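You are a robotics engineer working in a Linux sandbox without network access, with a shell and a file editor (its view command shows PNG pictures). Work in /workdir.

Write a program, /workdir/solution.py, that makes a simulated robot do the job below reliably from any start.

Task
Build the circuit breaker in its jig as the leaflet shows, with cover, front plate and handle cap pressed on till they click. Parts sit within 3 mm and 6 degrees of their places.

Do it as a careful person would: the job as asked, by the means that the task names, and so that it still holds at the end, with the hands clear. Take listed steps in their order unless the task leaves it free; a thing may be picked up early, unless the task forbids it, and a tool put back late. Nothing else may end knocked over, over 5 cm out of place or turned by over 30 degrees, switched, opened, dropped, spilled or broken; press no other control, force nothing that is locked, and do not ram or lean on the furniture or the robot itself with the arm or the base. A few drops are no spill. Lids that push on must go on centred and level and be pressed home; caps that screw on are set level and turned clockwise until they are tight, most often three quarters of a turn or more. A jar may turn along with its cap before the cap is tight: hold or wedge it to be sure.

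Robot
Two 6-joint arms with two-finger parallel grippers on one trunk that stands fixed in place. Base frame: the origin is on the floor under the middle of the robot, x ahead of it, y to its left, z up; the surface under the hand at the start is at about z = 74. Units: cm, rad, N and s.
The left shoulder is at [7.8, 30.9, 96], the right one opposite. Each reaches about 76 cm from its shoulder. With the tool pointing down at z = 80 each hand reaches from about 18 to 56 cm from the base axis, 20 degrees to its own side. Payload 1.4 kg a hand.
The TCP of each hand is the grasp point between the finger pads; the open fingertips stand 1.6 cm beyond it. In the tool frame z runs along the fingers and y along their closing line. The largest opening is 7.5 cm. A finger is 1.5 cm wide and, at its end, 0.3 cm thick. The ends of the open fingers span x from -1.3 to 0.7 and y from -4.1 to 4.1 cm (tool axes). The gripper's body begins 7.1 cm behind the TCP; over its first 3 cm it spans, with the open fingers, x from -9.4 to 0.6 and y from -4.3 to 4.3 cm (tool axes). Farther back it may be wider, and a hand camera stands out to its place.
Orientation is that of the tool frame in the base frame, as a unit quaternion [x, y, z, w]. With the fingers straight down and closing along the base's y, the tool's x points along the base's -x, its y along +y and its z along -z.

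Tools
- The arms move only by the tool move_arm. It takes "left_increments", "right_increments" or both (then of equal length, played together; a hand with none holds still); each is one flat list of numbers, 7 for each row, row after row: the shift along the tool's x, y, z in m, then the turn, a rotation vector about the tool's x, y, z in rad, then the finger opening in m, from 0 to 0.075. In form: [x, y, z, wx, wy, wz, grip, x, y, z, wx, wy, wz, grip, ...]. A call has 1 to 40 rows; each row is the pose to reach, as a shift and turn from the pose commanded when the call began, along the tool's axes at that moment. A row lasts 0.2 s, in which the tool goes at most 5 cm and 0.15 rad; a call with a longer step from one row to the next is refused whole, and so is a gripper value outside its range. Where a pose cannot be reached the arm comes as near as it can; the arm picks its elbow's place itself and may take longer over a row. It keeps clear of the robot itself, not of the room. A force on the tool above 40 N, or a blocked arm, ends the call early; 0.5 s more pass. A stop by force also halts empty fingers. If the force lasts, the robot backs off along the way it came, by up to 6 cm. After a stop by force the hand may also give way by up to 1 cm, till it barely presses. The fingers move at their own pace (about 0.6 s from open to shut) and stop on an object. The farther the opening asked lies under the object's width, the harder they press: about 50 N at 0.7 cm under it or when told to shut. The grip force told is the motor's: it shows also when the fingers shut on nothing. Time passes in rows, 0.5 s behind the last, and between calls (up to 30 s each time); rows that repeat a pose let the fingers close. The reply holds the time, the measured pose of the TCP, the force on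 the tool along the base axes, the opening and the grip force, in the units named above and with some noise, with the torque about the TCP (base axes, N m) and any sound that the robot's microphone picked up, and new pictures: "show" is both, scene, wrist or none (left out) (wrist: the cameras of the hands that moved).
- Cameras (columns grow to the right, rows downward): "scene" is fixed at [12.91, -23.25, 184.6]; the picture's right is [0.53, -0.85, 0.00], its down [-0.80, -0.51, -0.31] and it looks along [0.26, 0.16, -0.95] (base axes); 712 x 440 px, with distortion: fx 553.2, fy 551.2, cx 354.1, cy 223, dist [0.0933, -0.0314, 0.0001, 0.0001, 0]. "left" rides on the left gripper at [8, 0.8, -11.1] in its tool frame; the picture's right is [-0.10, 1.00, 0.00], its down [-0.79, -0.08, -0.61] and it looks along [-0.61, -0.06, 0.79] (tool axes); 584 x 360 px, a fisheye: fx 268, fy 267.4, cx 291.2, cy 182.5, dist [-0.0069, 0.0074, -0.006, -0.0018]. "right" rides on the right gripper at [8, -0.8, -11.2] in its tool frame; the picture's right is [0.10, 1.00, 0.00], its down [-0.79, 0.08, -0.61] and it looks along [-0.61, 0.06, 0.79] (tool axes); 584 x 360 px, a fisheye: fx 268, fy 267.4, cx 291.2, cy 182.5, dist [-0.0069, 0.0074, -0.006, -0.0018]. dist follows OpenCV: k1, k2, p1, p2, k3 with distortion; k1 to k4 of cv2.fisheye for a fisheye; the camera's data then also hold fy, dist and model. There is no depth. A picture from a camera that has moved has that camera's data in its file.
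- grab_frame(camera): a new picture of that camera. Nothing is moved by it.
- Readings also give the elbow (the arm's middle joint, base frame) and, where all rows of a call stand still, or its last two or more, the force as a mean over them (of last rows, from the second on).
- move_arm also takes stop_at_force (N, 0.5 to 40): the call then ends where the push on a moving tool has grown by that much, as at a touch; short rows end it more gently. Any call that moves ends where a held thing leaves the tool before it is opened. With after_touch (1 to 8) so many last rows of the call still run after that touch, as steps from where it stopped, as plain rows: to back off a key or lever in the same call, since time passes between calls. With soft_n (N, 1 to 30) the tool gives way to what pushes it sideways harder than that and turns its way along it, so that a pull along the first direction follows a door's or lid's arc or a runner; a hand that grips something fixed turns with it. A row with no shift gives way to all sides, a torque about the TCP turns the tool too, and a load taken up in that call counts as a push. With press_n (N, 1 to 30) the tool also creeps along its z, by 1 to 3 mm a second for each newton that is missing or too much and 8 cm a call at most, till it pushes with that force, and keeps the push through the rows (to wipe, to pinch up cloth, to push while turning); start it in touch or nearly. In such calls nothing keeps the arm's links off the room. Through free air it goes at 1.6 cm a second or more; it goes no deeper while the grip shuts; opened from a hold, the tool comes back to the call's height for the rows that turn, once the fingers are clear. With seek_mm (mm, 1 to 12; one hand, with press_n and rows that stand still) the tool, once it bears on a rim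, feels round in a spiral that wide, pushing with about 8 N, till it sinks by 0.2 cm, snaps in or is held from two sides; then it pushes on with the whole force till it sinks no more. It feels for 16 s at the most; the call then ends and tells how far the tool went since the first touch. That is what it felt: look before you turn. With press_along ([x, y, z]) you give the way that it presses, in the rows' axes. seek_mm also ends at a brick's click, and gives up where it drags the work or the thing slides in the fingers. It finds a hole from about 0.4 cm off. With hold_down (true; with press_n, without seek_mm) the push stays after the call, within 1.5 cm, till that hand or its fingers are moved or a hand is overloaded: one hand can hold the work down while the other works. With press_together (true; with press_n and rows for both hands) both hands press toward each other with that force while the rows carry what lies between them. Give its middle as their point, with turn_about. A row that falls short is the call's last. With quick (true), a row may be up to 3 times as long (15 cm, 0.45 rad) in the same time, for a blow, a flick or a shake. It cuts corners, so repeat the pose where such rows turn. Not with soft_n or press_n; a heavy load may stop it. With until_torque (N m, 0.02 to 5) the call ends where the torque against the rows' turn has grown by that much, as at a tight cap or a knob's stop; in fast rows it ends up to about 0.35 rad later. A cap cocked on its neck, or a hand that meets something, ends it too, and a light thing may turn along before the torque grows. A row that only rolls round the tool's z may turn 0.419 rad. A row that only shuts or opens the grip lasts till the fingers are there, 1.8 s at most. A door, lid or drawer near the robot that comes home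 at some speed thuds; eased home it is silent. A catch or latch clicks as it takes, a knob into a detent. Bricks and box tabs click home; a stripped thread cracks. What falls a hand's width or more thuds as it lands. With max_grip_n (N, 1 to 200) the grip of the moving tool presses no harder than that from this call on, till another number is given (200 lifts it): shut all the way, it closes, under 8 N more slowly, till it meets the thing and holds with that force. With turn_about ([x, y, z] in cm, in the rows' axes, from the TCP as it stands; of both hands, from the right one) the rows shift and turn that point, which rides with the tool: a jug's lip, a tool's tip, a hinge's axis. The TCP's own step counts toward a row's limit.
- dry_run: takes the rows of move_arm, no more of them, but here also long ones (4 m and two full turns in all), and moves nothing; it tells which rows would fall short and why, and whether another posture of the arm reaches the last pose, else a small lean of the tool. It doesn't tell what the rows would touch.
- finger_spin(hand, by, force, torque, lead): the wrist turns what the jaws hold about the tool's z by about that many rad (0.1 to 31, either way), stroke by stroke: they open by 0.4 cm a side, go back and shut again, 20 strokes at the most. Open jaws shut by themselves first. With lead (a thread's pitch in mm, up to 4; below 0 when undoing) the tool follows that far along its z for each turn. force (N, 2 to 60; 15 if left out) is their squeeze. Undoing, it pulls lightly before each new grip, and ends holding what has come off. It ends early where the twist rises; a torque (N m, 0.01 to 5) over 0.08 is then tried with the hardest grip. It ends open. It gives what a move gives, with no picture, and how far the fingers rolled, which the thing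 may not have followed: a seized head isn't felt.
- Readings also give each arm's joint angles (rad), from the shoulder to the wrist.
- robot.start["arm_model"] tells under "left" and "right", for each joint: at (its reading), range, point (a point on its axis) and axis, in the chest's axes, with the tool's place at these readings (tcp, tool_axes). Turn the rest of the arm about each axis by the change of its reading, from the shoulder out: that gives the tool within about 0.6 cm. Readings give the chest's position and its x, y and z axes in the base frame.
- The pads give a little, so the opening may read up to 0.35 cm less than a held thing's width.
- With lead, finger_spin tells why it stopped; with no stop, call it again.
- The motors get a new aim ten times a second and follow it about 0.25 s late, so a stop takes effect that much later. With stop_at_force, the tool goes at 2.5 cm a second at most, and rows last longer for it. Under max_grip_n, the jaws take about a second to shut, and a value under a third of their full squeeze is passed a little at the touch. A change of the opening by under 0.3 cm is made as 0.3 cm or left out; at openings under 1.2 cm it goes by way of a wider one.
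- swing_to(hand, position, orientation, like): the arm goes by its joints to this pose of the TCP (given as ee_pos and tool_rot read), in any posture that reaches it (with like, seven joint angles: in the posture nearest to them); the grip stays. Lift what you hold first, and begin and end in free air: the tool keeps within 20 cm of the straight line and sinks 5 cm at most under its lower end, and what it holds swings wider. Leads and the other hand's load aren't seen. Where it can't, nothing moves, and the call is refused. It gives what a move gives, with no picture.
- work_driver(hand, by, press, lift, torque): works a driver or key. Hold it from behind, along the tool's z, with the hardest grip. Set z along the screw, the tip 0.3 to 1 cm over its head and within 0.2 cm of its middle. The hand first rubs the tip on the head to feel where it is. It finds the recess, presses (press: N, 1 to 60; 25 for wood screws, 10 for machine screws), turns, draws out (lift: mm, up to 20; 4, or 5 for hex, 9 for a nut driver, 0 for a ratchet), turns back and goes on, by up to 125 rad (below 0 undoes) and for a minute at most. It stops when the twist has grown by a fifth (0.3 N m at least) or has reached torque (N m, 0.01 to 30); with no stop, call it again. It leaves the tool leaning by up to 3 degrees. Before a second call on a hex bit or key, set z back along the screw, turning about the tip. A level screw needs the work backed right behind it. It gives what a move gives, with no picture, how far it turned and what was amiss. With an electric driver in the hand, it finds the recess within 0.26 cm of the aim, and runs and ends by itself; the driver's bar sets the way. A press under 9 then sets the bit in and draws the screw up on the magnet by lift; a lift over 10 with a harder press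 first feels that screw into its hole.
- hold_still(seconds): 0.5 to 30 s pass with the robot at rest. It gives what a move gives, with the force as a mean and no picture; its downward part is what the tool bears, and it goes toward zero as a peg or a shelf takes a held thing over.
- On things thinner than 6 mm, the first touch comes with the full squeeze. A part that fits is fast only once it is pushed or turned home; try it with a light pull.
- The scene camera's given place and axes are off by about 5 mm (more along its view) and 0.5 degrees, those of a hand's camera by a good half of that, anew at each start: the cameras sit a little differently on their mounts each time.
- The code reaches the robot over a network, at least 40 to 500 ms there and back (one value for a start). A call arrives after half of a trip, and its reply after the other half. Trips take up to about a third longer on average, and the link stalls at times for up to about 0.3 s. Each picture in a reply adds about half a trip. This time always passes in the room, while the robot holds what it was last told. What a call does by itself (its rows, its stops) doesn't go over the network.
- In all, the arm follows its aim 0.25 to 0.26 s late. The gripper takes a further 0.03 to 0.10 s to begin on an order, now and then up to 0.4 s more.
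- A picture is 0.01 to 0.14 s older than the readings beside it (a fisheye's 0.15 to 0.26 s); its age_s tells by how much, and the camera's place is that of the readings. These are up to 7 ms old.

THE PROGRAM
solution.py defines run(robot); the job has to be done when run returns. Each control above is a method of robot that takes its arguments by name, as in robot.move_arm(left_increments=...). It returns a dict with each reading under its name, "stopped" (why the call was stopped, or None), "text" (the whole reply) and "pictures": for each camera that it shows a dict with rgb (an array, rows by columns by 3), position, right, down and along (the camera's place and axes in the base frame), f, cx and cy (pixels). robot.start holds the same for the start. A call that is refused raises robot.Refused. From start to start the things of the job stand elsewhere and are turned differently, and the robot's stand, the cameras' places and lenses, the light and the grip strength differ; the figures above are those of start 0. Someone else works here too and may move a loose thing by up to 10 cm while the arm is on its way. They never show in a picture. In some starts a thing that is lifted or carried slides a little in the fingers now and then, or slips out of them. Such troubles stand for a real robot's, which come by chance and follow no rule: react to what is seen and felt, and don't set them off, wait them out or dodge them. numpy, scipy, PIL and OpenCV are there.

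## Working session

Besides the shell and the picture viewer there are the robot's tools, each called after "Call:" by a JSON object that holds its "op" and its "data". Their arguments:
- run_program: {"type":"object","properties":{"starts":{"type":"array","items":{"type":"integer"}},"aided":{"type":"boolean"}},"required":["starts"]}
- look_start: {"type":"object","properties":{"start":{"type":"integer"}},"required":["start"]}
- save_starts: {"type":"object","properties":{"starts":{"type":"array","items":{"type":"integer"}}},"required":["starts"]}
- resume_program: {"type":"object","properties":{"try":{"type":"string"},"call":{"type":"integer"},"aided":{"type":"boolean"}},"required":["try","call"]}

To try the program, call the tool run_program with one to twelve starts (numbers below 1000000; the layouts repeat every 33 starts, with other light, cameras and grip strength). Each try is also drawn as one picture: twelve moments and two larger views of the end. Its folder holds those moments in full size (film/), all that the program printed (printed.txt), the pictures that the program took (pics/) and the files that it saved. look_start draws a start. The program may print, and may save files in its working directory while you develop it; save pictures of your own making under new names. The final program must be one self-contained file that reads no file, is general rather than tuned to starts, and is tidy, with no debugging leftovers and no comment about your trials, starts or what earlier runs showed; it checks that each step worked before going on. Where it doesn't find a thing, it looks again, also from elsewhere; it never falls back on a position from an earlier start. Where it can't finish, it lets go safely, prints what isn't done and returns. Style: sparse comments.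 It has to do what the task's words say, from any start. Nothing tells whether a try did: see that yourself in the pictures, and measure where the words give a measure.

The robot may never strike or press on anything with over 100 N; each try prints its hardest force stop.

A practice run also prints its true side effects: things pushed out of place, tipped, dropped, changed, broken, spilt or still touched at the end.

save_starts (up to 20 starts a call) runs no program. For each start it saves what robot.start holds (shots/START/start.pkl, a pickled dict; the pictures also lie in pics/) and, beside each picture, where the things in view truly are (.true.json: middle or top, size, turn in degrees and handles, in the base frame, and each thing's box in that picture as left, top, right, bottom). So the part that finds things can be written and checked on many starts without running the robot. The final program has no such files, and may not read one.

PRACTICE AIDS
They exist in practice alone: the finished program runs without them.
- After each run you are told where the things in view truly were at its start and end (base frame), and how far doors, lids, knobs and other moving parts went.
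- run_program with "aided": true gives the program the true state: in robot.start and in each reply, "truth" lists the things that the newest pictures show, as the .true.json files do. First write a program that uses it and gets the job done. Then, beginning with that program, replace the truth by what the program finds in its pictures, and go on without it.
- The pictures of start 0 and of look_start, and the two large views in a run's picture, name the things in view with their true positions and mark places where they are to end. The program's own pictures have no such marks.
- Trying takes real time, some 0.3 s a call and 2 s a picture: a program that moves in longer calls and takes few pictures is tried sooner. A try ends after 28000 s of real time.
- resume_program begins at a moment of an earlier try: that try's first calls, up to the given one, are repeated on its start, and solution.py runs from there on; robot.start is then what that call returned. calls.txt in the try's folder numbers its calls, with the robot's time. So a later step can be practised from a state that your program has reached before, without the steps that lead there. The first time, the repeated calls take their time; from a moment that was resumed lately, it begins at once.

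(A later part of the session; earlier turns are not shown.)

```bash
cd /workdir && cat src/c_parts.py src/d_view.py src/e_chain.py
```

```text
# ---------------------------------------------------------------- the kit
# Parts are given as they stand in the breaker: x away from the robot, y to the left, z from their foot.

TABLE, POLE = 74.0, 3.4
POLES = [(0, k * POLE, 0) for k in (-1, 0, 1)]


def bolt(x, y, z):
    return [peg('steel', (x, y, z), 0.67, 0.08, sides=12), peg('hole', (x, y, z), 0.48, 0.54, sides=6)]


def lug(inner, outer):
    return [box('steel', inner, outer, -0.97, 0.97, 0.35, 3.2), peg('hole', ((inner + outer) / 2, 0, 3.3), 0.29, 0.02, sides=6),
            peg('hole', (outer - 0.01, 0, 1.4), 0.71, 0.02, axis=0, sides=10)]


def accessory(paint):
    return [box(paint, -1.5, 1.5, -1.1, 1.1, 0, 2.15)]


def jig_solids():
    quarter = bolt(7.9, 7.3, 0.81) + [
        box('steel', 6.79, 9.11, 5.41, 6.12, 0.81, 2.04), box('steel', 8.41, 9.11, 3.89, 5.41, 0.81, 2.04),
        box('black', 0.7, 6.95, 1.6, 1.8, 1.31, 3.62), box('black', 7.03, 7.22, 1.21, 2.19, 1.31, 3.62),
        box('black', 7.22, 8.25, 1.21, 1.4, 1.31, 3.62), box('black', 7.22, 8.25, 2, 2.19, 1.31, 3.62),
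        box('black', 2.2, 2.34, 4.62, 4.98, 1.31, 3.62), box('black', 8, 8.25, 2.19, 4.98, 0.81, 1.92)]
    half = [box('black', -8.25, 8.25, 4.98, 5.25, 0.81, 3.62), box('black', -0.7, 0.7, 1.6, 1.8, 1.31, 2.36)]
    for x in (-6.19, -2.83, 3.22, 6.18):
        half += [box('black', x - 0.07, x + 0.07, y0, y1, 1.31, 3.62) for y0, y1 in ((1.24, 2.16), (4.64, 4.98))]
    return (mirrored(mirrored(quarter, 0) + half) + mirrored([box('black', 8, 8.25, -1.21, 1.21, 0.81, 1.92)], 0)
            + spread([patch('board', -5.61, -3.4, -0.81, 0.81, 1.31)], POLES)
            + [box('board', -9.46, 9.46, -8.32, 8.32, 0, 0.81), box('black', -8.24, 8.24, -5.24, 5.24, 0.81, 1.31),
               box('black', 2.09, 2.31, -4.98, 4.98, 1.31, 1.8)])


def cover_solids():
    half = [box('white', -1.57, 1.57, 4.58, 5.26, 0.85, 3.63), box('white', -1.57, 1.57, 0.8, 2.26, 0.85, 3.63),
            box('grey', -1.57, 1.57, 2.26, 4.58, 2.2, 2.4), box('black', -1.2, 1.2, 0.8, 1.68, 3.63, 5.13)]
    end = [box('white', 1.57, 6.31, -5.26, 5.26, 0.85, 3.63), box('black', 1.2, 1.78, -1.68, 1.68, 3.63, 5.13)]
    vents = [patch('hole', x - 0.12, x + 0.12, -1.09, 1.09, 3.63) for x in (3.8, 4.4, 5, 5.6)]
    tabs = mirrored(mirrored([box('white', 1.35, 2.1, 4.65, 4.9, 0, 0.85)], 0))
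    return (mirrored(half) + mirrored(end, 0) + spread(vents, POLES) + tabs
            + [patch('orange', -5.81, -3.31, 1.01, 4.41, 3.63)])


class Kind:
    """What a thing looks like, where it belongs and how it may be held.

    seats: places in the jig. holds: (closing axis, width, middle of the upper edge of the held faces, greatest depth).
    lead: height over its seat at which the part meets its guides. drop: how far it may slide in by itself.
    """

    def __init__(self, name, solids, marker, count=1, seats=(), holds=(), lead=0.0, drop=0.0, turns=(0,), press=()):
        self.name, self.shape, self.marker, self.count = name, Shape(solids), PAINTS.index(marker), count
        self.seats = [pose(s[:3]) @ turn(EZ, s[3] if len(s) > 3 else 0) for s in seats]
        self.holds, self.lead, self.drop, self.press = holds, lead, drop, press
        self.turns = [turn(EZ, a) for a in turns]
        bounds = np.array([(v.min(0), v.max(0)) for v in self.shape.solids])
        self.blocks = bounds[np.ptp(bounds, axis=1).min(1) > 0.05]


JIG = Kind('jig', jig_solids(), 'board')
RACK = Kind('rack', [box('blue', -6.5, 6.5, -2.2, 2.2, 0, 0.5)] + mirrored(bolt(5.67, 0, 0.5), 0) + spread(
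    mirrored([box('blue', 0.24, 0.55, -1.6, 1.6, 0.5, 2)], 0), [(x, 0, 0) for x in (-3.9, -1.3, 1.3, 3.9)]),
    'blue', seats=[(x, 0, 0.5, 90) for x in (-3.9, -1.3, 1.3, 3.9)])
CONTACT = Kind('fixed contact', lug(1.33, 2.75) + [
    box('copper', -2.75, 2.75, -1.01, 1.01, 0, 0.35), box('steel', -2.47, -1.85, -0.37, 0.37, 0.35, 0.51)],
    'copper', 3, [(5.17, y, 1.31) for y in (0, POLE, -POLE)],
    [(1, 1.94, (2.04, 0, 3.2), 1.8), (0, 1.42, (2.04, 0, 3.2), 1.8)], lead=0.65, drop=0.4)
SPLITTER = Kind('splitter pack', mirrored([
    box('red', -1.26, 1.28, 1.29, 1.51, 0, 3.92), box('steel', -1.12, -0.02, 0.65, 1.29, 3.78, 3.88),
    box('stack', -1.12, -0.02, 0.65, 1.29, 0.2, 3.78)]) + [
    box('red', 1.2, 1.28, -1.29, 1.29, 0, 3.75), box('steel', -0.02, 1.26, -1.29, 1.29, 3.78, 3.88),
    box('stack', -0.02, 1.2, -1.29, 1.29, 0.2, 3.78)],
    'red', 3, [(4.7, y, 1.66) for y in (0, POLE, -POLE)],
    [(1, 3.02, (0, 0, 3.92), 2), (0, 2.5, (0, 0.9, 3.9), 1.5), (0, 2.5, (0, -0.9, 3.9), 1.5)], lead=1.96, drop=1.2)
TRIP = Kind('trip unit', lug(-0.98, -2.43) + mirrored([box('brown', -0.36, 2.45, 1.3, 1.52, 0, 4.25)]) + [
    box('steel', -0.36, 2.45, -1.3, 1.3, 4.1, 4.25), peg('blue', (1.36, 0, 4.25), 0.53, 0.06, sides=10),
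    box('brown', 2.25, 2.45, -1.3, 1.3, 0, 1.15), box('copper', -2.43, -0.1, -1, 1, 0, 0.35),
    box('hole', -0.2, 2.2, -1.3, 1.3, 0.35, 4.1), box('stack', 2.2, 2.3, -0.8, 0.8, 1.15, 4.1)],
    'brown', 3, [(-5.46, y, 1.31) for y in (0, POLE, -POLE)],
    [(1, 3.04, (1.04, 0, 4.25), 2), (0, 2.81, (1.04, 0, 4.25), 1.2)], lead=2.31, drop=1.3)
CROSSBAR = Kind('crossbar', spread([
    box('cream', -2.65, -0.67, -1.08, 1.08, 0, 2.5), patch('copper', -2.36, -0.67, -0.34, 0.34, 2.5),
    box('copper', -0.67, 2.64, -0.4, 0.4, 0.45, 1.17)], POLES) + [box('cream', -2.27, -1.05, -4.88, 4.88, 0.1, 1.32)],
    'cream', 1, [(1.66, 0, 2.28)], [(1, 2.16, (-1.66, 0, 2.5), 1.1), (0, 1.98, (-1.66, 0, 2.5), 1.2)], lead=2.9, drop=0.4)
TOGGLE = Kind('toggle mechanism', mirrored([
    box('mirror', -2.14, -0.4, 1.21, 1.48, 0, 4.55), box('mirror', 0.96, 2.14, 1.21, 1.48, 0, 4.55),
    box('mirror', -0.4, 0.96, 1.21, 1.48, 2.3, 4.55), box('hole', -1.7, 1.82, 0.41, 1.21, 3.8, 4.54)]) + [
    box('mirror', 0, 0.52, -0.39, 0.39, 4.55, 7.45), box('steel', -2.07, 2.04, -0.4, 0.4, 4.25, 4.56),
    box('brass', -2.04, -1.74, -1.21, 1.21, 4, 4.3), box('brass', 1.8, 2.1, -1.21, 1.21, 4, 4.3)],
    'hole', 1, [(-0.28, 0, 1.31)], [(1, 2.96, (0, 0, 4.55), 1.8)], lead=3.5, drop=0.4)
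COVER = Kind('cover', cover_solids(), 'orange', 1, [(0, 0, 2.77)],
             [(1, 3.36, (0, 0, 5.13), 1.35), (0, 3.56, (0, 0, 5.13), 1.35)], lead=2.1, press=[(0, 0, 0)])
ALARM = Kind('alarm switch', accessory('yellow'), 'yellow', 1, [(0, 3.42, 5.17)],
             [(0, 3, (0, 0, 2.15), 1.4), (1, 2.2, (0, 0, 2.15), 1.4)], lead=1.23, drop=0.6, turns=(0, 180))
SHUNT = Kind('shunt release', accessory('blue'), 'blue', 1, [(0, -3.42, 5.17)], ALARM.holds, lead=1.23, drop=0.6,
             turns=(0, 180))
PLATE = Kind('front plate', mirrored([
    box('slate', -2.7, 2.7, 1.8, 5.03, 1.17, 1.37), box('slate', -2.7, 2.7, 4.83, 5.03, 0, 1.17)]) + mirrored([
    box('slate', 2.5, 2.7, -4.83, 4.83, 0, 1.17), box('slate', 1.88, 2.7, -1.8, 1.8, 1.17, 1.37)], 0) + [
    patch('orange', -2.68, -2.07, -4.9, 4.9, 1.37)],
    'orange', 1, [(0, 0, 6.4)], [(0, 5.4, (0, 0, 1.37), 1.15)], lead=1.1)
CAP = Kind('handle cap', [box('red', -0.65, 0.65, -1.09, 1.09, 0, 2.18), patch('hole', -0.33, 0.33, -0.45, 0.45, 0)],
           'red', 1, [(0, 0, 7.9)], [(1, 2.18, (0, 0, 2.18), 1.6)], lead=0.9, turns=(0, 180))
BARRIER = Kind('phase barrier', [box('grey', -2.75, -1.96, -0.25, 0.25, 0, 5.6), box('grey', -1.96, 2.75, -0.14, 0.14, 0, 5.6)],
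               'grey', 4, [(x, y, 1.31, a) for x, a in ((10.03, 0), (-10.03, 180)) for y in (1.7, -1.7)],
               [(1, 0.28, (-0.6, 0, 5.6), 2)], lead=2.31)
LEAFLET = Kind('leaflet', [(p, apply(turn(EY, -60), v)) for p, v in [box('paper', 0, 29.7, -21, 21, -0.3, 0)]], 'paper')
ORDER = [CONTACT, SPLITTER, TRIP, CROSSBAR, TOGGLE, COVER, ALARM, SHUNT, PLATE, CAP, BARRIER]


def finger_solids(opening, paint):
    sections = [[(x, opening / 2 + y, z) for x in (0.6 + z * 0.02, far) for y in (inner, outer)]
                for z, far, inner, outer in ((1.63, -0.47, 0, 0.31), (-0.61, -2.34, 0.02, 0.66),
                                             (-4.73, -5.78, 0.26, 2.44), (-6.1, -6.92, 0.34, 2.48))]
    return mirrored([(paint, np.array(a + b)) for a, b in zip(sections, sections[1:])])


PALM = [box('finger', -9.4, 0.8, -5, 5, -10, -6.1), box('finger', -7.6, -1.2, -3.2, 3.2, -26, -10)]

# ---------------------------------------------------------------- pictures

class View:
    """A picture with the place of its camera (columns: right, down, along)."""

    def __init__(self, picture):
        self.focal = np.array([picture['f'], picture['fy']], float)
        self.middle = np.array([picture['cx'], picture['cy']], float)
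        self.dist, self.fisheye = np.array(picture['dist'], float), picture['model'] == 'fisheye'
        axes = np.array([picture['right'], picture['down'], picture['along']], float).T
        self.told = pose(picture['position'], Rotation.from_matrix(axes).as_matrix())
        self.place = self.told
        rgb = picture['rgb'].astype(np.float32)
        r, g, b = rgb[::3, ::3].reshape(-1, 3).T
        mat = (g > 1.2 * r) & (g > 1.05 * b) & (g > 50)
        gain = TONES[0, 0] / np.percentile(np.c_[r, g, b][mat], 60, axis=0) if mat.sum() > 200 else 1
        self.rgb = cv2.GaussianBlur((rgb * gain).astype(np.float32), (0, 0), 0.6)

    def bend(self, r):
        k = self.dist
        if self.fisheye:
            return r * (1 + r ** 2 * (k[0] + r ** 2 * (k[1] + r ** 2 * (k[2] + r ** 2 * k[3]))))
        r = np.tan(np.minimum(r, 0.95))
        return r * (1 + r ** 2 * (k[0] + r ** 2 * (k[1] + r ** 2 * k[4])))

    def lens(self, p):
        side = np.maximum(np.hypot(p[:, 0], p[:, 1]), 1e-9)
        angle = np.minimum(np.arctan2(side, p[:, 2]), 1.45)
        return p[:, :2] * (self.bend(angle) / side)[:, None] * self.focal + self.middle

    def pixels(self, points):
        return self.lens(apply(inv(self.place), np.reshape(points, (-1, 3))))

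    def rays(self, uv):
        d = (np.reshape(uv, (-1, 2)) - self.middle) / self.focal
        r = np.maximum(np.hypot(d[:, 0], d[:, 1]), 1e-9)
        angles = np.linspace(0, 1.45 if self.fisheye else 0.95, 600)
        a = np.interp(r, self.bend(angles), angles)
        return np.c_[d * (np.sin(a) / r)[:, None], np.cos(a)] @ self.place[:3, :3].T

    def inside(self, uv, margin=4):
        h, w = self.rgb.shape[:2]
        ok = (uv > margin).all(-1) & (uv[..., 0] < w - 1 - margin) & (uv[..., 1] < h - 1 - margin)
        return ok & (np.linalg.norm(uv - self.middle, axis=-1) < 282 - margin) if self.fisheye else ok

    def sample(self, uv, image=None):
        uv = uv.astype(np.float32)
        image = self.rgb if image is None else image
        return cv2.remap(image, uv[..., 0], uv[..., 1], cv2.INTER_LINEAR, borderMode=cv2.BORDER_REPLICATE)


class Outline:
    """The edges of one of the things that a view should show, and the change of colour across them."""

    def __init__(self, view, things, k):
        shape, t = things[k]
        self.view, eye = view, view.place[:3, 3]
        facing = np.r_[shape.planes[:, :3] @ apply(inv(t), eye) + shape.planes[:, 3] > 0, True]
        i = np.flatnonzero(facing[shape.sides].any(1))
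        points = apply(t, shape.marks[i])
        uv = view.pixels(points)
        along = (view.pixels(points + shape.tangents[i] @ t[:3, :3].T * 0.01) - uv) * 100
        length = np.linalg.norm(along, axis=1)
        far = np.linalg.norm(points - eye, axis=1)
        scale = view.focal[0] / far
        ok = view.inside(uv) & (length > 0.3 * scale)
        i, uv, far, length, along = i[ok], uv[ok], far[ok], length[ok], along[ok]
        across = along[:, ::-1] * (1, -1) / length[:, None]
        ok = cast(things, eye, view.rays(uv))[0] > far - 0.06
        i, uv, far, length, across = i[ok], uv[ok], far[ok], length[ok], across[ok]
        met = [cast(things, eye, view.rays(uv + across * s)) for s in (-1.3, 1.3, -3.5, 3.5)]
        change = tone(*met[1][1:3]) - tone(*met[0][1:3])
        contrast = np.linalg.norm(change, axis=1)
        ok = (contrast > 30) & ((met[0][3] == k) | (met[1][3] == k))
        for depth, paint, _, _ in met:
            ok &= (paint != FINGER) | (depth > far)
        self.index, self.across = i[ok], across[ok]
        self.marks, self.contrast = shape.marks[self.index], contrast[ok]
        self.change = change[ok] / contrast[ok, None]
        self.weight = np.minimum(length[ok] / 12, 1)

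    def measure(self, t, reach):
        """Offsets of the seen edges in pixels, their weights, and how they vary with a twist of the thing."""
        view, n = self.view, self.across
        if not len(n):
            return np.zeros(0), np.zeros(0), np.zeros((0, 6))
        local = inv(view.place) @ t
        p = apply(local, self.marks)
        uv = view.lens(p)
        s = np.arange(-reach - 1.5, reach + 1.6, 0.5)
        line = uv[:, None] + n[:, None] * s[:, None]
        along = n[:, None, ::-1] * (1.2, -1.2)
        profile = (view.sample(line) + view.sample(line + along) + view.sample(line - along)) / 3
        slope = profile[:, 4:] - profile[:, :-4]
        match = (slope * self.change[:, None]).sum(2)
        match = match * np.clip(match / (np.linalg.norm(slope, axis=2) + 1e-6), 0, 1) ** 2
        mid, s = match[:, 1:-1], s[3:-3]
        peak = (mid >= match[:, :-2]) & (mid > match[:, 2:])
        fit = np.minimum(mid / self.contrast[:, None], 0.55) * np.exp(-0.5 * (s / reach) ** 2) * peak
        j, each = fit.argmax(1), np.arange(len(n))
        a, b, c = match[each, j], match[each, j + 1], match[each, j + 2]
        offset = s[j] + 0.25 * (a - c) / np.minimum(a - 2 * b + c, -1e-6)
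        found = (fit[each, j] > 0.08) & (b > 9)
        weight = found * self.weight * np.clip(b / 35, 0, 1) ** 2
        grad = np.stack([((view.lens(p + local[:3, k] * 0.01) - uv) * n).sum(1) * 100 for k in range(3)], 1)
        self.found = found
        return np.where(found, offset, 0), weight, np.c_[grad, np.cross(self.marks, grad)]


def hues(rgb):
    v = np.log(np.maximum(rgb, 0) + 12)
    return np.stack([(v[..., 0] - v[..., 1]) / 0.13, (v[..., 2] - v[..., 1]) / 0.14, v[..., 1] / 0.28], -1)


HUES = hues(TONES)


def misfit(seen, paint, side):
    return np.log1p(np.minimum(((seen - HUES[paint, side]) ** 2).sum(-1), 30) / 2)


def search(view, shape, poses, reach, hidden=(), cells=22):
    """Slides the shape's likeness over the picture. Gives (share explained, pose) for each pose, best first."""
    eye, centre = view.place[:3, 3], apply(poses[0], shape.centre)
    far = norm(centre - eye)
    ahead = (centre - eye) / far
    right = np.cross(ahead, view.place[:3, 1])
    right /= norm(right)
    axes = np.array([right, np.cross(ahead, right), ahead])
    cell = max(shape.radius / cells, far / view.focal[0])
    half, slack = int(shape.radius / cell) + 4, int(reach / cell) + 1
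    u, v = np.meshgrid(*[np.arange(-half - slack, half + slack + 1) * cell] * 2)
    rays = np.stack([u, v, np.full_like(u, far)], -1) @ axes
    rays /= np.linalg.norm(rays, axis=2, keepdims=True)
    uv = view.pixels(eye + rays).reshape(*u.shape, 2)
    seen = hues(view.sample(uv))
    valid = view.inside(uv) & (cast(hidden, eye, rays.reshape(-1, 3))[0] > far).reshape(u.shape)
    as_mat = np.minimum(misfit(seen, 0, 0), misfit(seen + (0, 0, 1.2), 0, 0))
    other = np.minimum(as_mat, 1.6)
    gains, found, size = {}, [], 2 * half + 1
    middle = rays[slack:-slack, slack:-slack].reshape(-1, 3)
    for t in poses:
        _, paint, normal, which = cast([(shape, t)], eye, middle)
        code = np.where(which == 0, paint * 2 + (normal[:, 2] < 0.5), -1).reshape(size, size)
        body = (code >= 0).astype(np.uint8)
        rim = cv2.dilate(body, np.ones((5, 5), np.uint8)) - body
        total = cv2.matchTemplate(((0.8 - other) * valid * 0.5).astype(np.float32), rim.astype(np.float32), cv2.TM_CCORR)
        for c in np.unique(code[code >= 0]):
            if c not in gains:
                gains[c] = ((other - misfit(seen, c // 2, c % 2)) * valid).astype(np.float32)
            total += cv2.matchTemplate(gains[c], (code == c).astype(np.float32), cv2.TM_CCORR)
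        row, col = np.unravel_index(total.argmax(), total.shape)
        ray = rays[row + half, col + half]
        swing = pose(eye) @ pose(r=rot(np.cross(ahead, ray))) @ pose(-eye)
        found.append((total[row, col] / max(body.sum(), 1), swing @ t))
    return sorted(found, key=lambda f: -f[0])



# ---------------------------------------------------------------- arm kinematics

class Chain:
    """Closed-form kinematics of one arm; the methods take stacks of poses or of joint angles."""

    def __init__(self, start, side):
        model = start['arm_model'][side]
        joints = [0, 1, 3, 4, 5, 6]
        point = np.array(model['point'])[joints] + start['chest position']
        axis = np.array(model['axis'])[joints]
        tool = pose(np.array(model['tcp']) + start['chest position'],
                    Rotation.from_matrix(np.array(model['tool_axes']).T).as_matrix())
        wrist = point[5] + axis[5] * ((point[4] - point[5]) @ axis[5])
        self.base = np.r_[point[0, :2], point[1, 2]]
        self.shoulder = norm(point[1] - self.base)
        self.links = np.linalg.norm(np.diff(np.vstack([point[1:4], wrist]), axis=0), axis=1)
        self.wrist = apply(inv(tool), wrist)
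        self.limits = np.zeros((6, 2))
        q = self.inverse(tool)[0]
        sense = np.sign((self.axes(q) * axis).sum(1))[:, None]
        self.limits = q[:, None] + np.sort(sense * (np.array(model['range']) - np.array(model['at'])[:, None])[joints])

    def inverse(self, t):
        """Joint angles, and the least room left to a joint's end (below 0: out of reach)."""
        x, z = t[..., :3, 0], t[..., :3, 2]
        w = t[..., :3, 3] + t[..., :3, :3] @ self.wrist - self.base
        swing = np.arctan2(w[..., 1], w[..., 0])
        out = np.stack([np.cos(swing), np.sin(swing), 0 * swing], -1)
        side = np.cross(EZ, out)
        dip = np.arctan2(-z[..., 2], (z * out).sum(-1))
        hinge = -np.sin(dip)[..., None] * out - np.cos(dip)[..., None] * EZ
        a, b, c = self.links
        r = np.hypot(w[..., 0], w[..., 1]) - self.shoulder - c * np.cos(dip)
        h = w[..., 2] + c * np.sin(dip)
        fold = (r * r + h * h - a * a - b * b) / (2 * a * b)
        elbow = np.arccos(np.clip(fold, -1, 1))
        lift = -np.arctan2(h, r) - np.arctan2(b * np.sin(elbow), a + b * np.cos(elbow))
        q = np.stack([swing, lift, elbow, dip - lift - elbow, -np.arcsin(np.clip((z * side).sum(-1), -1, 1)),
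                      np.arctan2((np.cross(hinge, x) * z).sum(-1), (hinge * x).sum(-1))], -1)
        room = np.minimum(q - self.limits[:, 0], self.limits[:, 1] - q).min(-1)
        return q, np.minimum(room, np.where(fold < 1, elbow - 0.35, 0.65 - fold))

    def joints(self, q):
        """Places of the shoulder, the elbow and the two wrist joints."""
        out = np.stack([np.cos(q[..., 0]), np.sin(q[..., 0]), 0 * q[..., 0]], -1)[..., None, :]
        dip = np.cumsum(q[..., 1:4], -1)[..., None]
        steps = self.links[:, None] * (np.cos(dip) * out - np.sin(dip) * EZ)
        return self.base + np.cumsum(np.concatenate([self.shoulder * out, steps], -2), -2)

    def axes(self, q):
        c, s, dip = np.cos(q[..., 0]), np.sin(q[..., 0]), q[..., 1:4].sum(-1)
        side = np.stack([-s, c, 0 * s], -1)
        link = np.stack([c * np.cos(dip), s * np.cos(dip), -np.sin(dip)], -1)
        z = link * np.cos(q[..., 4:5]) - side * np.sin(q[..., 4:5])
        return np.stack([0 * side + EZ, side, side, side, np.cross(side, link), z], -2)

    def forward(self, q):
        axes = self.axes(q)
        hinge, z = axes[..., 4, :], axes[..., 5, :]
        x = hinge * np.cos(q[..., 5:]) + np.cross(z, hinge) * np.sin(q[..., 5:])
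        t = np.zeros(q.shape[:-1] + (4, 4))
        t[..., :3, :3] = np.stack([x, np.cross(z, x), z], -1)
        t[..., :3, 3], t[..., 3, 3] = self.joints(q)[..., 3, :] - t[..., :3, :3] @ self.wrist, 1
        return t
```

```bash
cd /workdir && cat dev.py ba.py slam0.py fit4.py fitfinger.py x1.py xlib.py
```

```text
import pickle,sys,os,glob,json,time
for f in sorted(glob.glob('/workdir/src/*.py')): exec(compile(open(f).read(),f,'exec'))
np.set_printoptions(precision=3,suppress=True,linewidth=170)
def load(run): return pickle.load(open(glob.glob(f'/workdir/runs/{run:03d}_*/log.pkl')[0],'rb'))
def pic(l): return list(l['pictures'].values())[0]
def start(i): return pickle.load(open(f'/workdir/shots/{i}/start.pkl','rb'))
def save(name,im): cv2.imwrite(f'/workdir/v/{name}.png',np.clip(im,0,255).astype(np.uint8)[...,::-1])
def grid(ims,n):
    ims=list(ims)
    while len(ims)%n: ims.append(np.zeros_like(ims[0]))
    return np.vstack([np.hstack(ims[k:k+n]) for k in range(0,len(ims),n)])
def overlay(view,things,ks=None,c=None,w=160,size=460,gamma=.75,text='',reach=2):
    ks=range(len(things)) if ks is None else ks
    if c is None: c=view.pixels(apply(things[ks[0]][1],things[ks[0]][0].centre))[0]
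    s=size/w;o=np.array(c)-w/2
    M=np.array([[s,0,-o[0]*s],[0,s,-o[1]*s]])
    im=cv2.warpAffine(view.rgb,M,(size,size),flags=cv2.INTER_CUBIC)
    im=np.ascontiguousarray((np.clip(im/255,0,1)**gamma*255).astype(np.uint8))
    for k in ks:
        if not len(things[k][0].marks): continue
        ol=Outline(view,things,k);off,wt,_=ol.measure(things[k][1],reach)
        uv=(view.pixels(apply(things[k][1],ol.marks))-o)*s
        for u,f,ww in zip(uv,off,wt):
            cv2.circle(im,(int(u[0]*16),int(u[1]*16)),16,(255,0,255) if ww==0 or abs(f)>1 else (0,255,255),-1,cv2.LINE_AA,4)
    cv2.putText(im,str(text),(3,14),0,.5,(255,255,0),1)
    return im
def plot(series,w=320,h=240,title='',line=True):
    im=np.full((h,w,3),255,np.uint8);X=np.concatenate([np.asarray(s[0],float) for s in series]);Y=np.concatenate([np.asarray(s[1],float) for s in series])
    x0,x1,y0,y1=X.min(),X.max()+1e-9,Y.min(),Y.max()+1e-9
    f=lambda x,y:(int(35+(x-x0)/(x1-x0)*(w-45)),int(h-20-(y-y0)/(y1-y0)*(h-40)))
    if y0<0<y1: cv2.line(im,f(x0,0),f(x1,0),(190,190,190))
    if x0<0<x1: cv2.line(im,f(0,y0),f(0,y1),(190,190,190))
    for (x,y),c in zip(series,[(0,0,220),(220,0,0),(0,150,0),(200,120,0),(150,0,150),(0,0,0)]*5):
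        p=[f(a,b) for a,b in zip(x,y)]
        for a,b in zip(p,p[1:]):
            if line: cv2.line(im,a,b,tuple((k+400)//3 for k in c),1,cv2.LINE_AA)
        for a in p: cv2.circle(im,a,2,c,-1)
    for t,p in ((f'{y1:.3g}',(0,22)),(f'{y0:.3g}',(0,h-20)),(f'{x0:.3g}',(30,h-4)),(f'{x1:.3g}',(w-40,h-4)),(title,(60,12))): cv2.putText(im,t,p,0,.4,(0,0,0))
    return im
from jigm import *
def refine(view,things,k,reaches=(8,5,3,2),sig=(2,2,2,.1,.1,.1),T0=None):
    things=list(things);sh,T=things[k];T0=T if T0 is None else T0;W=np.diag(1/np.array(sig)**2)
    for n,r in enumerate(reaches):
        if n%2==0: things[k]=(sh,T);ol=Outline(view,things,k)
        off,w,J=ol.measure(T,r);d=np.zeros(6);e0=untwist(inv(T0)@T)
        for it in range(6):
            e=off-J@d;ww=w/(1+(e/(r*(.6 if it<2 else .25)))**2)**2/(r*.5)**2
            d=np.linalg.solve(J.T@(ww[:,None]*J)+W,J.T@(ww*off)-W@e0)
        T=T@twist(d)
    off,w,J=ol.measure(T,2)
    return T,float(((np.abs(off)<1)*(w>0)*ol.weight).sum()/max(ol.weight.sum(),1))
def bundle(build,P,obs,free,rounds=(4,3,2,2),step=.3,sigP=.3,sig=(2,2,2,.1,.1,.1),sigs={}):
    """obs: list of dict(view,T,others); returns new P"""
    P=dict(P);P0=dict(P)
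    for r in rounds:
        sh=Shape(build(P),step);D=[]
        for n in free:
            Q=dict(P);Q[n]+=1e-3;dv=(np.vstack([v for _,v in build(Q)])-sh.points)/1e-3
            D.append(dv[sh.ends[:,0]]*(1-sh.share)+dv[sh.ends[:,1]]*sh.share)
        D=np.array(D).reshape(len(free),len(sh.marks),3);M=[]
        for o in obs:
            ol=Outline(o['view'],[(sh,o['T'])]+o['others'],0);off,w,J=ol.measure(o['T'],r)
            M.append((off,w,J,np.einsum('pnk,nk->np',D[:,ol.index],J[:,:3])));o['ol']=ol
        dp=np.zeros(len(free));ds=[np.zeros(6) for o in obs]
        sp=np.array([sigs.get(n,sigP) for n in free])
        for it in range(6):
            A=np.diag(1/sp**2);b=-np.array([P[n]-P0[n] for n in free])/sp**2;K=[]
            for (off,w,J,G),d,o in zip(M,ds,obs):
                e=off-J@d-G@dp;ww=w/(1+(e/(r*(.6 if it<2 else .3)))**2)**2
                W=np.diag(1/np.array(o.get('sig',sig))**2);e0=untwist(inv(o['T0'])@o['T']) if 'T0' in o else np.zeros(6)
                H=np.linalg.inv(J.T@(ww[:,None]*J)+W);B=J.T@(ww[:,None]*G);g=J.T@(ww*off)-W@e0
                A+=G.T@(ww[:,None]*G)-B.T@H@B;b+=G.T@(ww*off)-B.T@H@g;K.append((H,B,g));o['cov']=H
            dp=np.linalg.solve(A,b);ds=[H@(g-B@dp) for H,B,g in K]
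        for n,x in zip(free,dp): P[n]+=x
        for o,d in zip(obs,ds): o['T']=o['T']@twist(d)
        es=[(off-J@d-G@dp)[w>0] for (off,w,J,G),d in zip(M,ds)]
        for o,e,m in zip(obs,es,M): o['score']=(np.abs(e)<1).sum()/max(len(m[0]),1)
        print('reach',r,'median',np.median(np.abs(np.concatenate(es))).round(3),'inl',np.mean([o['score'] for o in obs]).round(2))
    sd=np.sqrt(np.diag(np.linalg.inv(A)))
    print(', '.join(f"{n}={P[n]:.2f}"+('?' if s>.04 else '') for n,s in zip(free,sd)))
    return P
def fuse(obs,shape,origin,u,v,nu,nv,s,tol=.25,gain=1,gamma=1,ticks=True,minn=1):
    """median picture of the plane origin+a*u+b*v (object frame), a along columns, b along rows"""
    A,B=np.meshgrid(np.arange(int(nu*s))/s,np.arange(int(nv*s))/s)
    X=np.array(origin)+A[...,None]*u+B[...,None]*v;acc=np.zeros(A.shape+(3,));W=np.zeros(A.shape)
    st=4
    for o in obs:
        vw=o['view'];eye=vw.place[:3,3];Xw=apply(o['T'],X.reshape(-1,3));uv=vw.pixels(Xw).reshape(A.shape+(2,))
        im=cv2.remap(vw.rgb,*uv.astype(np.float32).transpose(2,0,1),cv2.INTER_CUBIC)
        Xs=Xw.reshape(X.shape)[::st,::st];d=Xs.reshape(-1,3)-eye;r=np.linalg.norm(d,axis=1);d/=r[:,None]
        dep=cast([(shape,o['T'])]+o['others'],eye,d)[0]
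        n=o['T'][:3,:3]@np.cross(v,u)
        w=((dep>r-tol)*np.maximum(-d@n,0)**2*(20/r)**4).reshape(Xs.shape[:2])
        w=cv2.resize(w,A.shape[::-1])*vw.inside(uv)
        acc+=im*w[...,None];W+=w
    im=(acc/np.maximum(W,1e-6)[...,None]).astype(np.float32)
    im=im+1.2*(im-cv2.GaussianBlur(im,(0,0),s*.08))
    im=np.ascontiguousarray((np.clip(im*gain/255,0,1)**gamma*255).astype(np.uint8))
    if ticks:
        a0=np.dot(origin,u);b0=np.dot(origin,v)
        for k in range(int(np.ceil(a0)),int(a0+nu)+1):
            x=int((k-a0)*s);cv2.line(im,(x,0),(x,10),(255,255,0));cv2.putText(im,str(int(k*u.sum())),(x+2,20),0,.45,(255,255,0))
            for m in range(int(np.ceil(b0)),int(b0+nv)+1): cv2.circle(im,(x,int((m-b0)*s)),1,(0,255,255),-1)
        for k in range(int(np.ceil(b0)),int(b0+nv)+1):
            y=int((k-b0)*s);cv2.line(im,(0,y),(10,y),(255,255,0));cv2.putText(im,str(int(k*v.sum())),(12,y+4),0,.45,(255,255,0))
    return im
from partm import *
from fitfinger import fing,bundle2
FPP=pickle.load(open('fit_finger.pkl','rb'));FPP['z1']=FPP['z0']-.02
def finv(t):
    r=np.swapaxes(t[...,:3,:3],-1,-2);o=np.zeros(t.shape);o[...,:3,:3]=r;o[...,:3,3]=-(r@t[...,:3,3:])[...,0];o[...,3,3]=1;return o
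def funtwist(t):
    return np.concatenate([t[...,:3,3],Rotation.from_matrix(t[...,:3,:3]).as_rotvec()],-1)
def loads(ch,q):
    J=ch.joints(q);A=ch.axes(q);T=ch.forward(q);hand=T[...,:3,3]+T[...,:3,:3]@np.array([-4.,0,-12])
    lever=lambda j,p:np.cross(A[...,j,:],p-J[...,min(j-1,3),:])[...,2]/40
    z=0*q[...,0]
    return np.stack([z,(lever(1,hand)+.8*lever(1,J[...,2,:])+lever(1,J[...,1,:]))/2,lever(2,hand)+.5*lever(2,J[...,2,:]),lever(3,hand),lever(4,hand),z],-1)
def truetool(ch,q,x,ld=None):
    ld=loads(ch,q) if ld is None else ld
    qq=q+x[:6]+ld*x[6:12]
    T=ch.forward(qq)
    if len(x)>24:
        J=ch.joints(qq);A=ch.axes(qq)
        # extra bends: twist of upper arm, forearm about their own length, and side bends
        for k,(j,sel) in enumerate([(0,0),(0,1),(1,0),(1,1),(2,0),(2,1)]):
            d=J[...,j+1,:]-J[...,j,:];d/=np.linalg.norm(d,axis=-1,keepdims=True)
            ax=d if sel==0 else np.cross(d,A[...,1,:]);R=Rotation.from_rotvec(ax*x[24+k]).as_matrix()
            T=T.copy();T[...,:3,3]=(R@(T[...,:3,3]-J[...,j,:])[...,None])[...,0]+J[...,j,:];T[...,:3,:3]=R@T[...,:3,:3]
        for j in range(3):
            d=J[...,j+1,:]-J[...,j,:];T[...,:3,3]+=d*x[30+j]
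    return pose(ch.base)@twist(x[12:18])@pose(-ch.base)@T
def mounts(st): return {h:inv(pose(st[h+'_ee_pos'],Rotation.from_quat(st[h+'_tool_rot']).as_matrix()))@View(st['pictures'][h]).told for h in ('left','right')}
from fit3 import *
import fit3
if not os.path.exists('cal37.pkl'): pickle.dump(fit(verbose=False),open('cal37.pkl','wb'))
X=pickle.load(open('cal37.pkl','rb'));L8=load(8)
def calibrated(l):
    h=list(l['pictures'])[0];v=View(pic(l));q=CH[h].inverse(v.told@inv(MT[h]))[0];tool=truetool(CH[h],q,X[h]);v.place=tool@MO[h]@twist(X[h][18:24])
    return v,tool,h
F=Shape(fing(FPP,7.5,'finger')+[box('finger',-9.4,.8,-5,5,-11,-6.1)])
def level(T): return pose((*T[:2,3],74))@turn(EZ,heading(T))
def run(n,b,P,fix,W,rounds=((8,6),(5,4),(3,3),(2,2)),tag=None,sigP=.2):
    obs=[]
    for l in L8:
        if l['tag']==(tag or n):
            v,tool,h=calibrated(l)
            if norm(tool[:2,3]-W[:2,3])<22: obs.append(dict(view=v,T=W,T0=W,others=[(F,tool)]))
    for k,r in enumerate(rounds):
        for o in obs: o['T0']=W;o['sig']=(.3,.3,.15,.004,.004,.03) if k==0 else (.08,.08,.08,.003,.003,.004)
        P=bundle(b,P,obs,[a for a in P if a not in fix],rounds=r,step=.15,sigP=sigP if k else .02)
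        d=np.array([untwist(inv(W)@o['T']) for o in obs]);W=level(W@twist(np.median(d,0)))
    print(n,'pose',W[:2,3],heading(W),'dz',np.median(d[:,2]),'sd',d.std(0))
    for o in obs:o.pop('ol')
    sh=Shape(b(P),.2);RES[n]=(P,obs,W,sh)
    return [overlay(o['view'],[(sh,o['T'])]+o['others'],[0],w=sh.radius*2.1*268/norm(apply(o['T'],sh.centre)-o['view'].place[:3,3]),size=370) for o in [obs[int(k)] for k in np.linspace(0,len(obs)-1,5)]]
RES={}
def at(x,y,a): return pose((x,y,74))@turn(EZ,a)
def guess(n,sh,x,y,yaws):
    R=[]
    for l in L8:
        if l['tag']==n:
            v,tool,h=calibrated(l);s,T=search(v,sh,[at(x,y,a) for a in yaws],2.5,[(F,tool)])[0];e=v.place[:3,3];c=apply(T,sh.centre);c=e+(c-e)*(74+sh.centre[2]-e[2])/(c[2]-e[2])
            R.append((*(c-T[:3,:3]@sh.centre)[:2],heading(T)))
    return at(*np.median(R,0))
from ba import *
FP=dict(z0=1.6,z1=.8,z2=-1.3,z3=-4.7,z4=-6.1,n0=.65,n4=.7,f0=.1,f1=-.4,f3=-4.,t0=.22,t2=.8,t3=2.55,t4=2.6,i2=.02,i4=.5,i0=0.)
def fing(p,opening,paint='black'):
    g=type('P',(),p);Z=[g.z0,g.z1,g.z2,g.z3,g.z4];S=[]
    lin=lambda z,za,a,zb,b:a+(b-a)*(z-za)/(zb-za)
    for k,z in enumerate(Z):
        n=lin(z,g.z0,g.n0,g.z4,g.n4);f=g.f0 if k==0 else lin(z,g.z1,g.f1,g.z3,g.f3)
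        t=[g.t0,lin(z,g.z0,g.t0,g.z2,g.t2),g.t2,g.t3,g.t4][k];i=lin(z,g.z0,g.i0,g.z2,g.i2) if k<2 else lin(z,g.z2,g.i2,g.z4,g.i4)
        S.append([(x,y+opening/2,z) for x in (n,f) for y in (i,t)])
    return mirrored([(paint,np.array(a+b)) for a,b in zip(S,S[1:])])
BODY=Shape([box('finger',-9.4,.8,-5,5,-11,-6.1)])
def bundle2(build,P,obs,free,rounds,step=.2,sigP=.3):
    P=dict(P);P0=dict(P)
    for r in rounds:
        M=[];cache={}
        for o in obs:
            a=o['arg']
            if a not in cache:
                sh=Shape(build(P,a),step);D=[]
                for n in free:
                    Q=dict(P);Q[n]+=1e-3;dv=(np.vstack([v for _,v in build(Q,a)])-sh.points)/1e-3
                    D.append(dv[sh.ends[:,0]]*(1-sh.share)+dv[sh.ends[:,1]]*sh.share)
                cache[a]=sh,np.array(D)
            sh,D=cache[a];o['sh']=sh
            ol=Outline(o['view'],[(sh,o['T']),(BODY,o['T'])],0);off,w,J=ol.measure(o['T'],r)
            M.append((off,w,J,np.einsum('pnk,nk->np',D[:,ol.index],J[:,:3])))
        dp=np.zeros(len(free));ds=[np.zeros(6) for o in obs];sp=np.full(len(free),sigP)
        for it in range(6):
            A=np.diag(1/sp**2);b=-np.array([P[n]-P0[n] for n in free])/sp**2;K=[]
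            for (off,w,J,G),d,o in zip(M,ds,obs):
                e=off-J@d-G@dp;ww=w/(1+(e/(r*(.6 if it<2 else .3)))**2)**2
                W=np.diag(1/np.array(o['sig'])**2);e0=untwist(inv(o['T0'])@o['T'])
                H=np.linalg.inv(J.T@(ww[:,None]*J)+W);B=J.T@(ww[:,None]*G);g=J.T@(ww*off)-W@e0
                A+=G.T@(ww[:,None]*G)-B.T@H@B;b+=G.T@(ww*off)-B.T@H@g;K.append((H,B,g));o['cov']=H
            dp=np.linalg.solve(A,b);ds=[H@(g-B@dp) for H,B,g in K]
        for n,x in zip(free,dp): P[n]+=x
        for o,d in zip(obs,ds): o['T']=o['T']@twist(d)
        es=[(off-J@d-G@dp)[w>0] for (off,w,J,G),d in zip(M,ds)]
        print('reach',r,'median',np.median(np.abs(np.concatenate(es))).round(3),np.mean([(np.abs(e)<1).sum()/len(m[0]) for e,m in zip(es,M)]).round(2))
    sd=np.sqrt(np.diag(np.linalg.inv(A)))
    print(', '.join(f"{n}={P[n]:.2f}"+('?' if s>.04 else '') for n,s in zip(free,sd)))
    return P
if __name__=='__main__':
    obs=[]
    def add(p,T,op):
        v=View(p);v.place=inv(T)@v.told
        obs.append(dict(view=v,T=np.eye(4),T0=np.eye(4),arg=round(op,1),sig=(.3,.3,.3,.006,.006,.006)))
    for l in load(9):
        if l['tag']=='finger': add(pic(l),l['read'],l['opening'])
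    for s in range(36):
        st=start(s)
        for h in ('left','right'): add(st['pictures'][h],pose(st[h+'_ee_pos'],Rotation.from_quat(st[h+'_tool_rot']).as_matrix()),7.5)
    P=bundle2(fing,FP,obs,[k for k in FP if k not in ('z4','i0')],(10,8,6,4,3,2,2))
    d=np.array([untwist(o['T']) for o in obs]);d[:,3:]*=57.3
    print(d[:14]);print(d[14::2].mean(0),d[15::2].mean(0),d[14:].std(0));print(np.sqrt(np.diag(obs[0]['cov'])))
    m=np.array([o['view'].place[:3,3] for o in obs[14:]]);print(m[0::2].mean(0),m[0::2].std(0),m[1::2].mean(0))
    save('a',grid([overlay(o['view'],[(o['sh'],o['T']),(BODY,o['T'])],[0],c=(292,200),w=340,size=620) for o in [obs[k] for k in (0,3,6,7,20,41)]],3))
    pickle.dump(P,open('fit_finger.pkl','wb'))


import pickle
def run(robot):
    rng=np.random.default_rng(0);log=[];last=robot.start
    def read(h): return pose(last[h+'_ee_pos'],Rotation.from_quat(last[h+'_tool_rot']).as_matrix())
    ch={h:Chain(robot.start,h) for h in ('left','right')};cmd={h:read(h) for h in ch}
    def go(h,q,g=7.5,hold=2,tag='',n=None):
        nonlocal last
        q0=ch[h].inverse(cmd[h])[0];n=n or int(np.abs(q-q0).max()/.05)+1;rows=[]
        for k in list(range(1,n+1))+[n]*hold:
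            d=untwist(inv(cmd[h])@ch[h].forward(q0+(q-q0)*k/n));rows+=[*(d[:3]/100),*d[3:],g/100]
        last=robot.move_arm(**{h+'_increments':[float(x) for x in rows]});cmd[h]=ch[h].forward(q)
        log.append(dict(h=h,q=q,read=read(h),tag=tag,r={k:v for k,v in last.items() if k!='pictures'}))
    def snap(h,tag):
        r=robot.grab_frame(camera=h);log.append(dict(h=h,tag=tag,pictures=r['pictures'],read=read(h),opening=last[h+'_opening']))
    down=pose(r=np.diag([-1.,1,-1]))
    for h,p in (('left',(35,50,88)),('right',(42,-15,90))):
        q0=ch[h].inverse(shifted(down,p))[0];go(h,q0,tag='to');q=q0.copy()
        for k in range(45):
            q=np.clip(q+rng.normal(size=6)*[.002,.005,.012][k%3],q0-.04,q0+.04);go(h,q,tag='rand',hold=[0,2][k%2])
        go(h,q,tag='still')
        for a in (.03,-.02,.013,-.009,.006,-.004,.002,0): go(h,q0+a,tag='dither',hold=0)
    for h,p in (('left',(36,52,80)),('right',(42,-56,80))):
        go(h,ch[h].inverse(shifted(down,np.add(p,(0,0,10))))[0]);q0=ch[h].inverse(shifted(down,p))[0]
        for g in (7.5,6,4.5,3,2,1,0):
            go(h,q0,g,hold=4);snap(h,'finger')
    pickle.dump(log,open('log.pkl','wb'))
import numpy as np, pickle
from scipy.spatial.transform import Rotation as Rot
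DOWN=np.diag([-1.,1,-1])
CAMP={'left':np.array([8,.8,-11.1]),'right':np.array([8,-.8,-11.2])}
def Rz(d): return Rot.from_euler('z',d,degrees=True).as_matrix()
def Ry(d): return Rot.from_euler('y',d,degrees=True).as_matrix()
def Rx(d): return Rot.from_euler('x',d,degrees=True).as_matrix()
def expm(v):
    a=np.linalg.norm(v)
    if a<1e-12: return np.eye(3)
    x,y,z=v/a;K=np.array([[0,-z,y],[z,0,-x],[-y,x,0]])
    return np.eye(3)+np.sin(a)*K+(1-np.cos(a))*K@K
def logm(R): return Rot.from_matrix(R).as_rotvec()
class Kin:
    def __init__(s,st,h):
        m=st['arm_model'][h];s.J=J=[0,1,3,4,5,6];c=np.array(st['chest position'])
        s.q0=np.array(m['at'])[J];s.rng=np.array(m['range'])[J];s.pt=np.array(m['point'])[J]+c;s.ax=np.array(m['axis'])[J]
        s.ax/=np.linalg.norm(s.ax,axis=1)[:,None]
        s.p=np.array(m['tcp'])+c;s.R=Rot.from_matrix(np.array(m['tool_axes']).T).as_matrix()
    def fk(s,q):
        R=np.eye(3);t=np.zeros(3);P=[];A=[]
        for k in range(6):
            P.append(R@s.pt[k]+t);A.append(R@s.ax[k])
            E=expm(s.ax[k]*(q[k]-s.q0[k]));t=R@(s.pt[k]-E@s.pt[k])+t;R=R@E
        p=R@s.p+t;P=np.array(P);A=np.array(A)
        return p,R@s.R,np.vstack([np.cross(A,p-P).T,A.T*20])
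    def ik(s,p,R,q=None,margin=.03):
        q=s.q0.copy() if q is None else q.copy()
        for _ in range(40):
            p1,R1,J=s.fk(q);e=np.r_[p-p1,20*logm(R@R1.T)]
            if np.linalg.norm(e)<.01: break
            d=np.linalg.solve(J.T@J+.3*np.eye(6),J.T@e);d*=min(1,.4/np.abs(d).max())
            q=np.clip(q+d,s.rng[:,0]+margin,s.rng[:,1]-margin)
        return q,np.linalg.norm(e)
class X:
    def __init__(s,robot):
        s.r=robot;s.last=robot.start;s.log=[];s.g={'left':7.5,'right':7.5};s.k={h:Kin(robot.start,h) for h in CAMP}
    def pose(s,h): return np.array(s.last[h+'_ee_pos']),Rot.from_quat(s.last[h+'_tool_rot']).as_matrix()
    def q(s,h): return np.array(s.last[h+'_joint angles'])[[0,1,3,4,5,6]]
    def solve(s,h,p,R):
        q0=s.q(h);q0[5]=0;q0[4]=1.57
        best=(None,9)
        for r in (0,1.5,-1.5):
            q0[5]=r;c=s.k[h].ik(np.array(p,float),R,q0)
            if c[1]<best[1]: best=c
            if best[1]<.05: break
        return best
    def go(s,h,p,R,g=None,show='none',v=4,w=.12,hold=2,tag='',joint=True,**kw):
        p=np.array(p,float)
        q1,e=s.solve(h,p,R)
        if e>.1: print(tag,'unreachable',p,e);return None
        p0,R0=s.pose(h)
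        if g is not None: s.g[h]=g
        q0=s.q(h)
        d=R0.T@(p-p0);rv=logm(R0.T@R)
        n=int(min(40-hold,max(1,np.ceil(np.linalg.norm(d)/v*1.2),np.ceil(np.abs(q1-q0).max()/w*1.3),np.ceil(np.linalg.norm(rv)/w))))
        rows=[]
        for k in list(range(1,n+1))+[n]*hold:
            if joint and n>2:
                pk,Rk,_=s.k[h].fk(q0+(q1-q0)*k/n)
                if k==n: pk,Rk=p,R
                rows+=[*(R0.T@(pk-p0)/100),*logm(R0.T@Rk),s.g[h]/100]
            else: rows+=[*(d*k/n/100),*(rv*k/n),s.g[h]/100]
        a={h+'_increments':[float(x) for x in rows]}
        if show!='none': a['show']=show
        s.last=s.r.move_arm(**a,**kw)
        p1,R1=s.pose(h)
        print(tag,h,np.round(p,2),'err',np.round(p1-p,2),np.round(np.degrees(logm(R1@R.T)),1),s.last[h+'_wrist_force'],s.last[h+'_opening'],s.last['stopped'],np.round(s.q(h),2))
        return s.last
    def snap(s,c,tag=''):
        r=s.r.grab_frame(camera=c);r['tag']=tag;r['pose']={h:s.pose(h) for h in CAMP};r['q']={h:s.q(h) for h in CAMP};r['open']={h:s.last[h+'_opening'] for h in CAMP};s.log.append(r);return r
    def dump(s): pickle.dump(s.log,open('log.pkl','wb'))
    def lookpose(s,h,target,dist,yaw,pitch,off=25):
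        R=Rz(yaw)@Ry(-pitch)@DOWN
        a=R@np.array([-np.sin(np.radians(off)),0,np.cos(np.radians(off))])
        return np.array(target)-a*dist-R@CAMP[h],R
    def look(s,h,target,dist,yaw,pitch,tag='',off=25):
        if s.go(h,*s.lookpose(h,target,dist,yaw,pitch,off),tag=tag): return s.snap(h,tag)
```

View /workdir/start0/pics/000_scene.png

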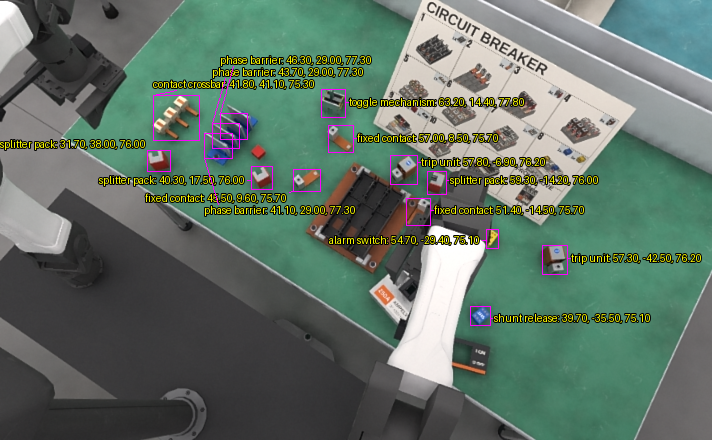

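```bash
cd /workdir && cat fit2.py fit3.py && ls runs runs/009* shots/3 shots/3/pics && ls v | head -50
```

```text
from slam0 import *
from scipy.optimize import least_squares
st=start(37);CH={h:Chain(st,h) for h in ('left','right')};MT=mounts(st)
FING={'left':twist(np.r_[-.27,.015,.59,np.radians([-.27,.15,.03])]),'right':twist(np.r_[.26,-.185,-.35,np.radians([.37,.02,0])])}
MO={h:inv(FING[h])@MT[h] for h in MT}
PJ,oj=pickle.load(open('jigfit.pkl','rb'))
S=[]
def add(n,o,W,P,b):
    sh=Shape(b(P),.2);ol=Outline(o['view'],[(sh,o['T'])]+o['others'],0);off,w,J=ol.measure(o['T'],2)
    w=w/(1+(off/.5)**2)**2;H=J.T@(w[:,None]*J)/.5**2
    M=inv(o['view'].place)@o['T'];q=CH[o['h']].inverse(o['view'].told@inv(MT[o['h']]))[0]
    A=np.eye(6);R=M[:3,:3].T;A[:3,:3]=R;A[3:,3:]=R;A[:3,3:]=-R@skew(M[:3,3]-(0,0,12))
    C=np.linalg.inv(H+np.eye(6)*1e-3)+A@np.diag(np.r_[[.05]*3,[.002]*3]**2)@A.T
    S.append(dict(n=n,h=o['h'],q=q,M=M,W=W,Lw=np.linalg.cholesky(np.linalg.inv(C)).T))
for o in oj: add('jig',o,pose((45,-5,74)),PJ,jig)
from fitpart import POS
for n in ('fixed','split','trip','cross','toggle'):
    P,obs=pickle.load(open(f'fit_{n}.pkl','rb'))
    for o in obs: add(n,o,o['world'],P,M[n][0])
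pickle.dump(S,open('sight.pkl','wb'))
from slam0 import *
from scipy.optimize import least_squares
st=start(37);CH={h:Chain(st,h) for h in ('left','right')};MT=mounts(st)
FING={'left':twist(np.r_[-.27,.015,.59,np.radians([-.27,.15,.03])]),'right':twist(np.r_[.26,-.185,-.35,np.radians([.37,.02,0])])}
MO={h:inv(FING[h])@MT[h] for h in MT}
S=pickle.load(open('sight.pkl','rb'))
keys=sorted({(s['n'],*s['W'][:2,3]) for s in S})
def fit(off=.05,sag=.02,bt=1.,br=.01,bend=1e-6,ln=1e-6,lm=.05,verbose=True):
  X={}
  for h in CH:
    O=[s for s in S if s['h']==h];q=np.array([s['q'] for s in O]);ld=loads(CH[h],q)
    W=np.array([s['W'] for s in O]);Mi=finv(np.array([s['M'] for s in O]));Lw=np.array([s['Lw'] for s in O]);idx=[keys.index((s['n'],*s['W'][:2,3])) for s in O]
    sig=np.r_[[off]*6,[sag]*6,[bt]*3,[br]*3,[.05]*3,[.004]*3,[bend]*6,[ln]*3,[lm,lm,.01]*len(keys)]
    def res(u,raw=False):
        x=u*sig;lmk=np.array([twist(np.r_[a,b,0,0,0,c]) for a,b,c in x[33:].reshape(-1,3)])
        C=truetool(CH[h],q,x[:33],ld)@MO[h]@twist(x[18:24])
        d=funtwist(Mi@finv(C)@W@lmk[idx])
        if raw: return d
        r=(Lw@d[...,None])[...,0];n=np.linalg.norm(r,axis=1,keepdims=True)
        return np.r_[(r/np.sqrt(1+n/6)).ravel(),u]
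    r=least_squares(res,np.zeros(len(sig)));x=r.x*sig;d=res(r.x,True);X[h]=x[:33]
    if verbose: print(h,'cost',round(r.cost,1),len(O),'jig rms',d[[s['n']=='jig' for s in O]].std(0)*np.r_[1,1,1,[57.3]*3],'parts',np.median(np.abs(d[[s['n']!='jig' for s in O]]),0)*np.r_[1,1,1,[57.3]*3],'\n   off',np.degrees(x[:6]).round(1),'sag',np.degrees(x[6:12]).round(1),'base',x[12:15].round(2),np.degrees(x[15:18]).round(2),'mnt',x[18:21].round(2),np.degrees(x[21:24]).round(2),'bend',np.degrees(x[24:30]).round(2),x[30:33].round(3))
  return X
if __name__=='__main__':
  for kw in (dict(bt=1e-6,br=1e-6),dict(br=1e-6),dict(),dict(bt=1e-6,br=1e-6,bend=.02),dict(bt=1e-6,br=.01,bend=.02,ln=.01),dict(bend=.02,ln=.01)):
    print(kw);fit(**kw)
runs:
002_start1
004_start0
005_start0
006_start0
007_start37
008_start37
009_start37

runs/009_start37:
calls.txt
film
film.png
log.pkl
pics
printed.txt
solution.py

shots/3:
pics
start.pkl

shots/3/pics:
000_left.json
000_left.png
000_left.true.json
000_right.json
000_right.png
000_right.true.json
000_scene.json
000_scene.png
000_scene.true.json
a.png
b.png
m0.png
m12.png
m18.png
m6.png
```

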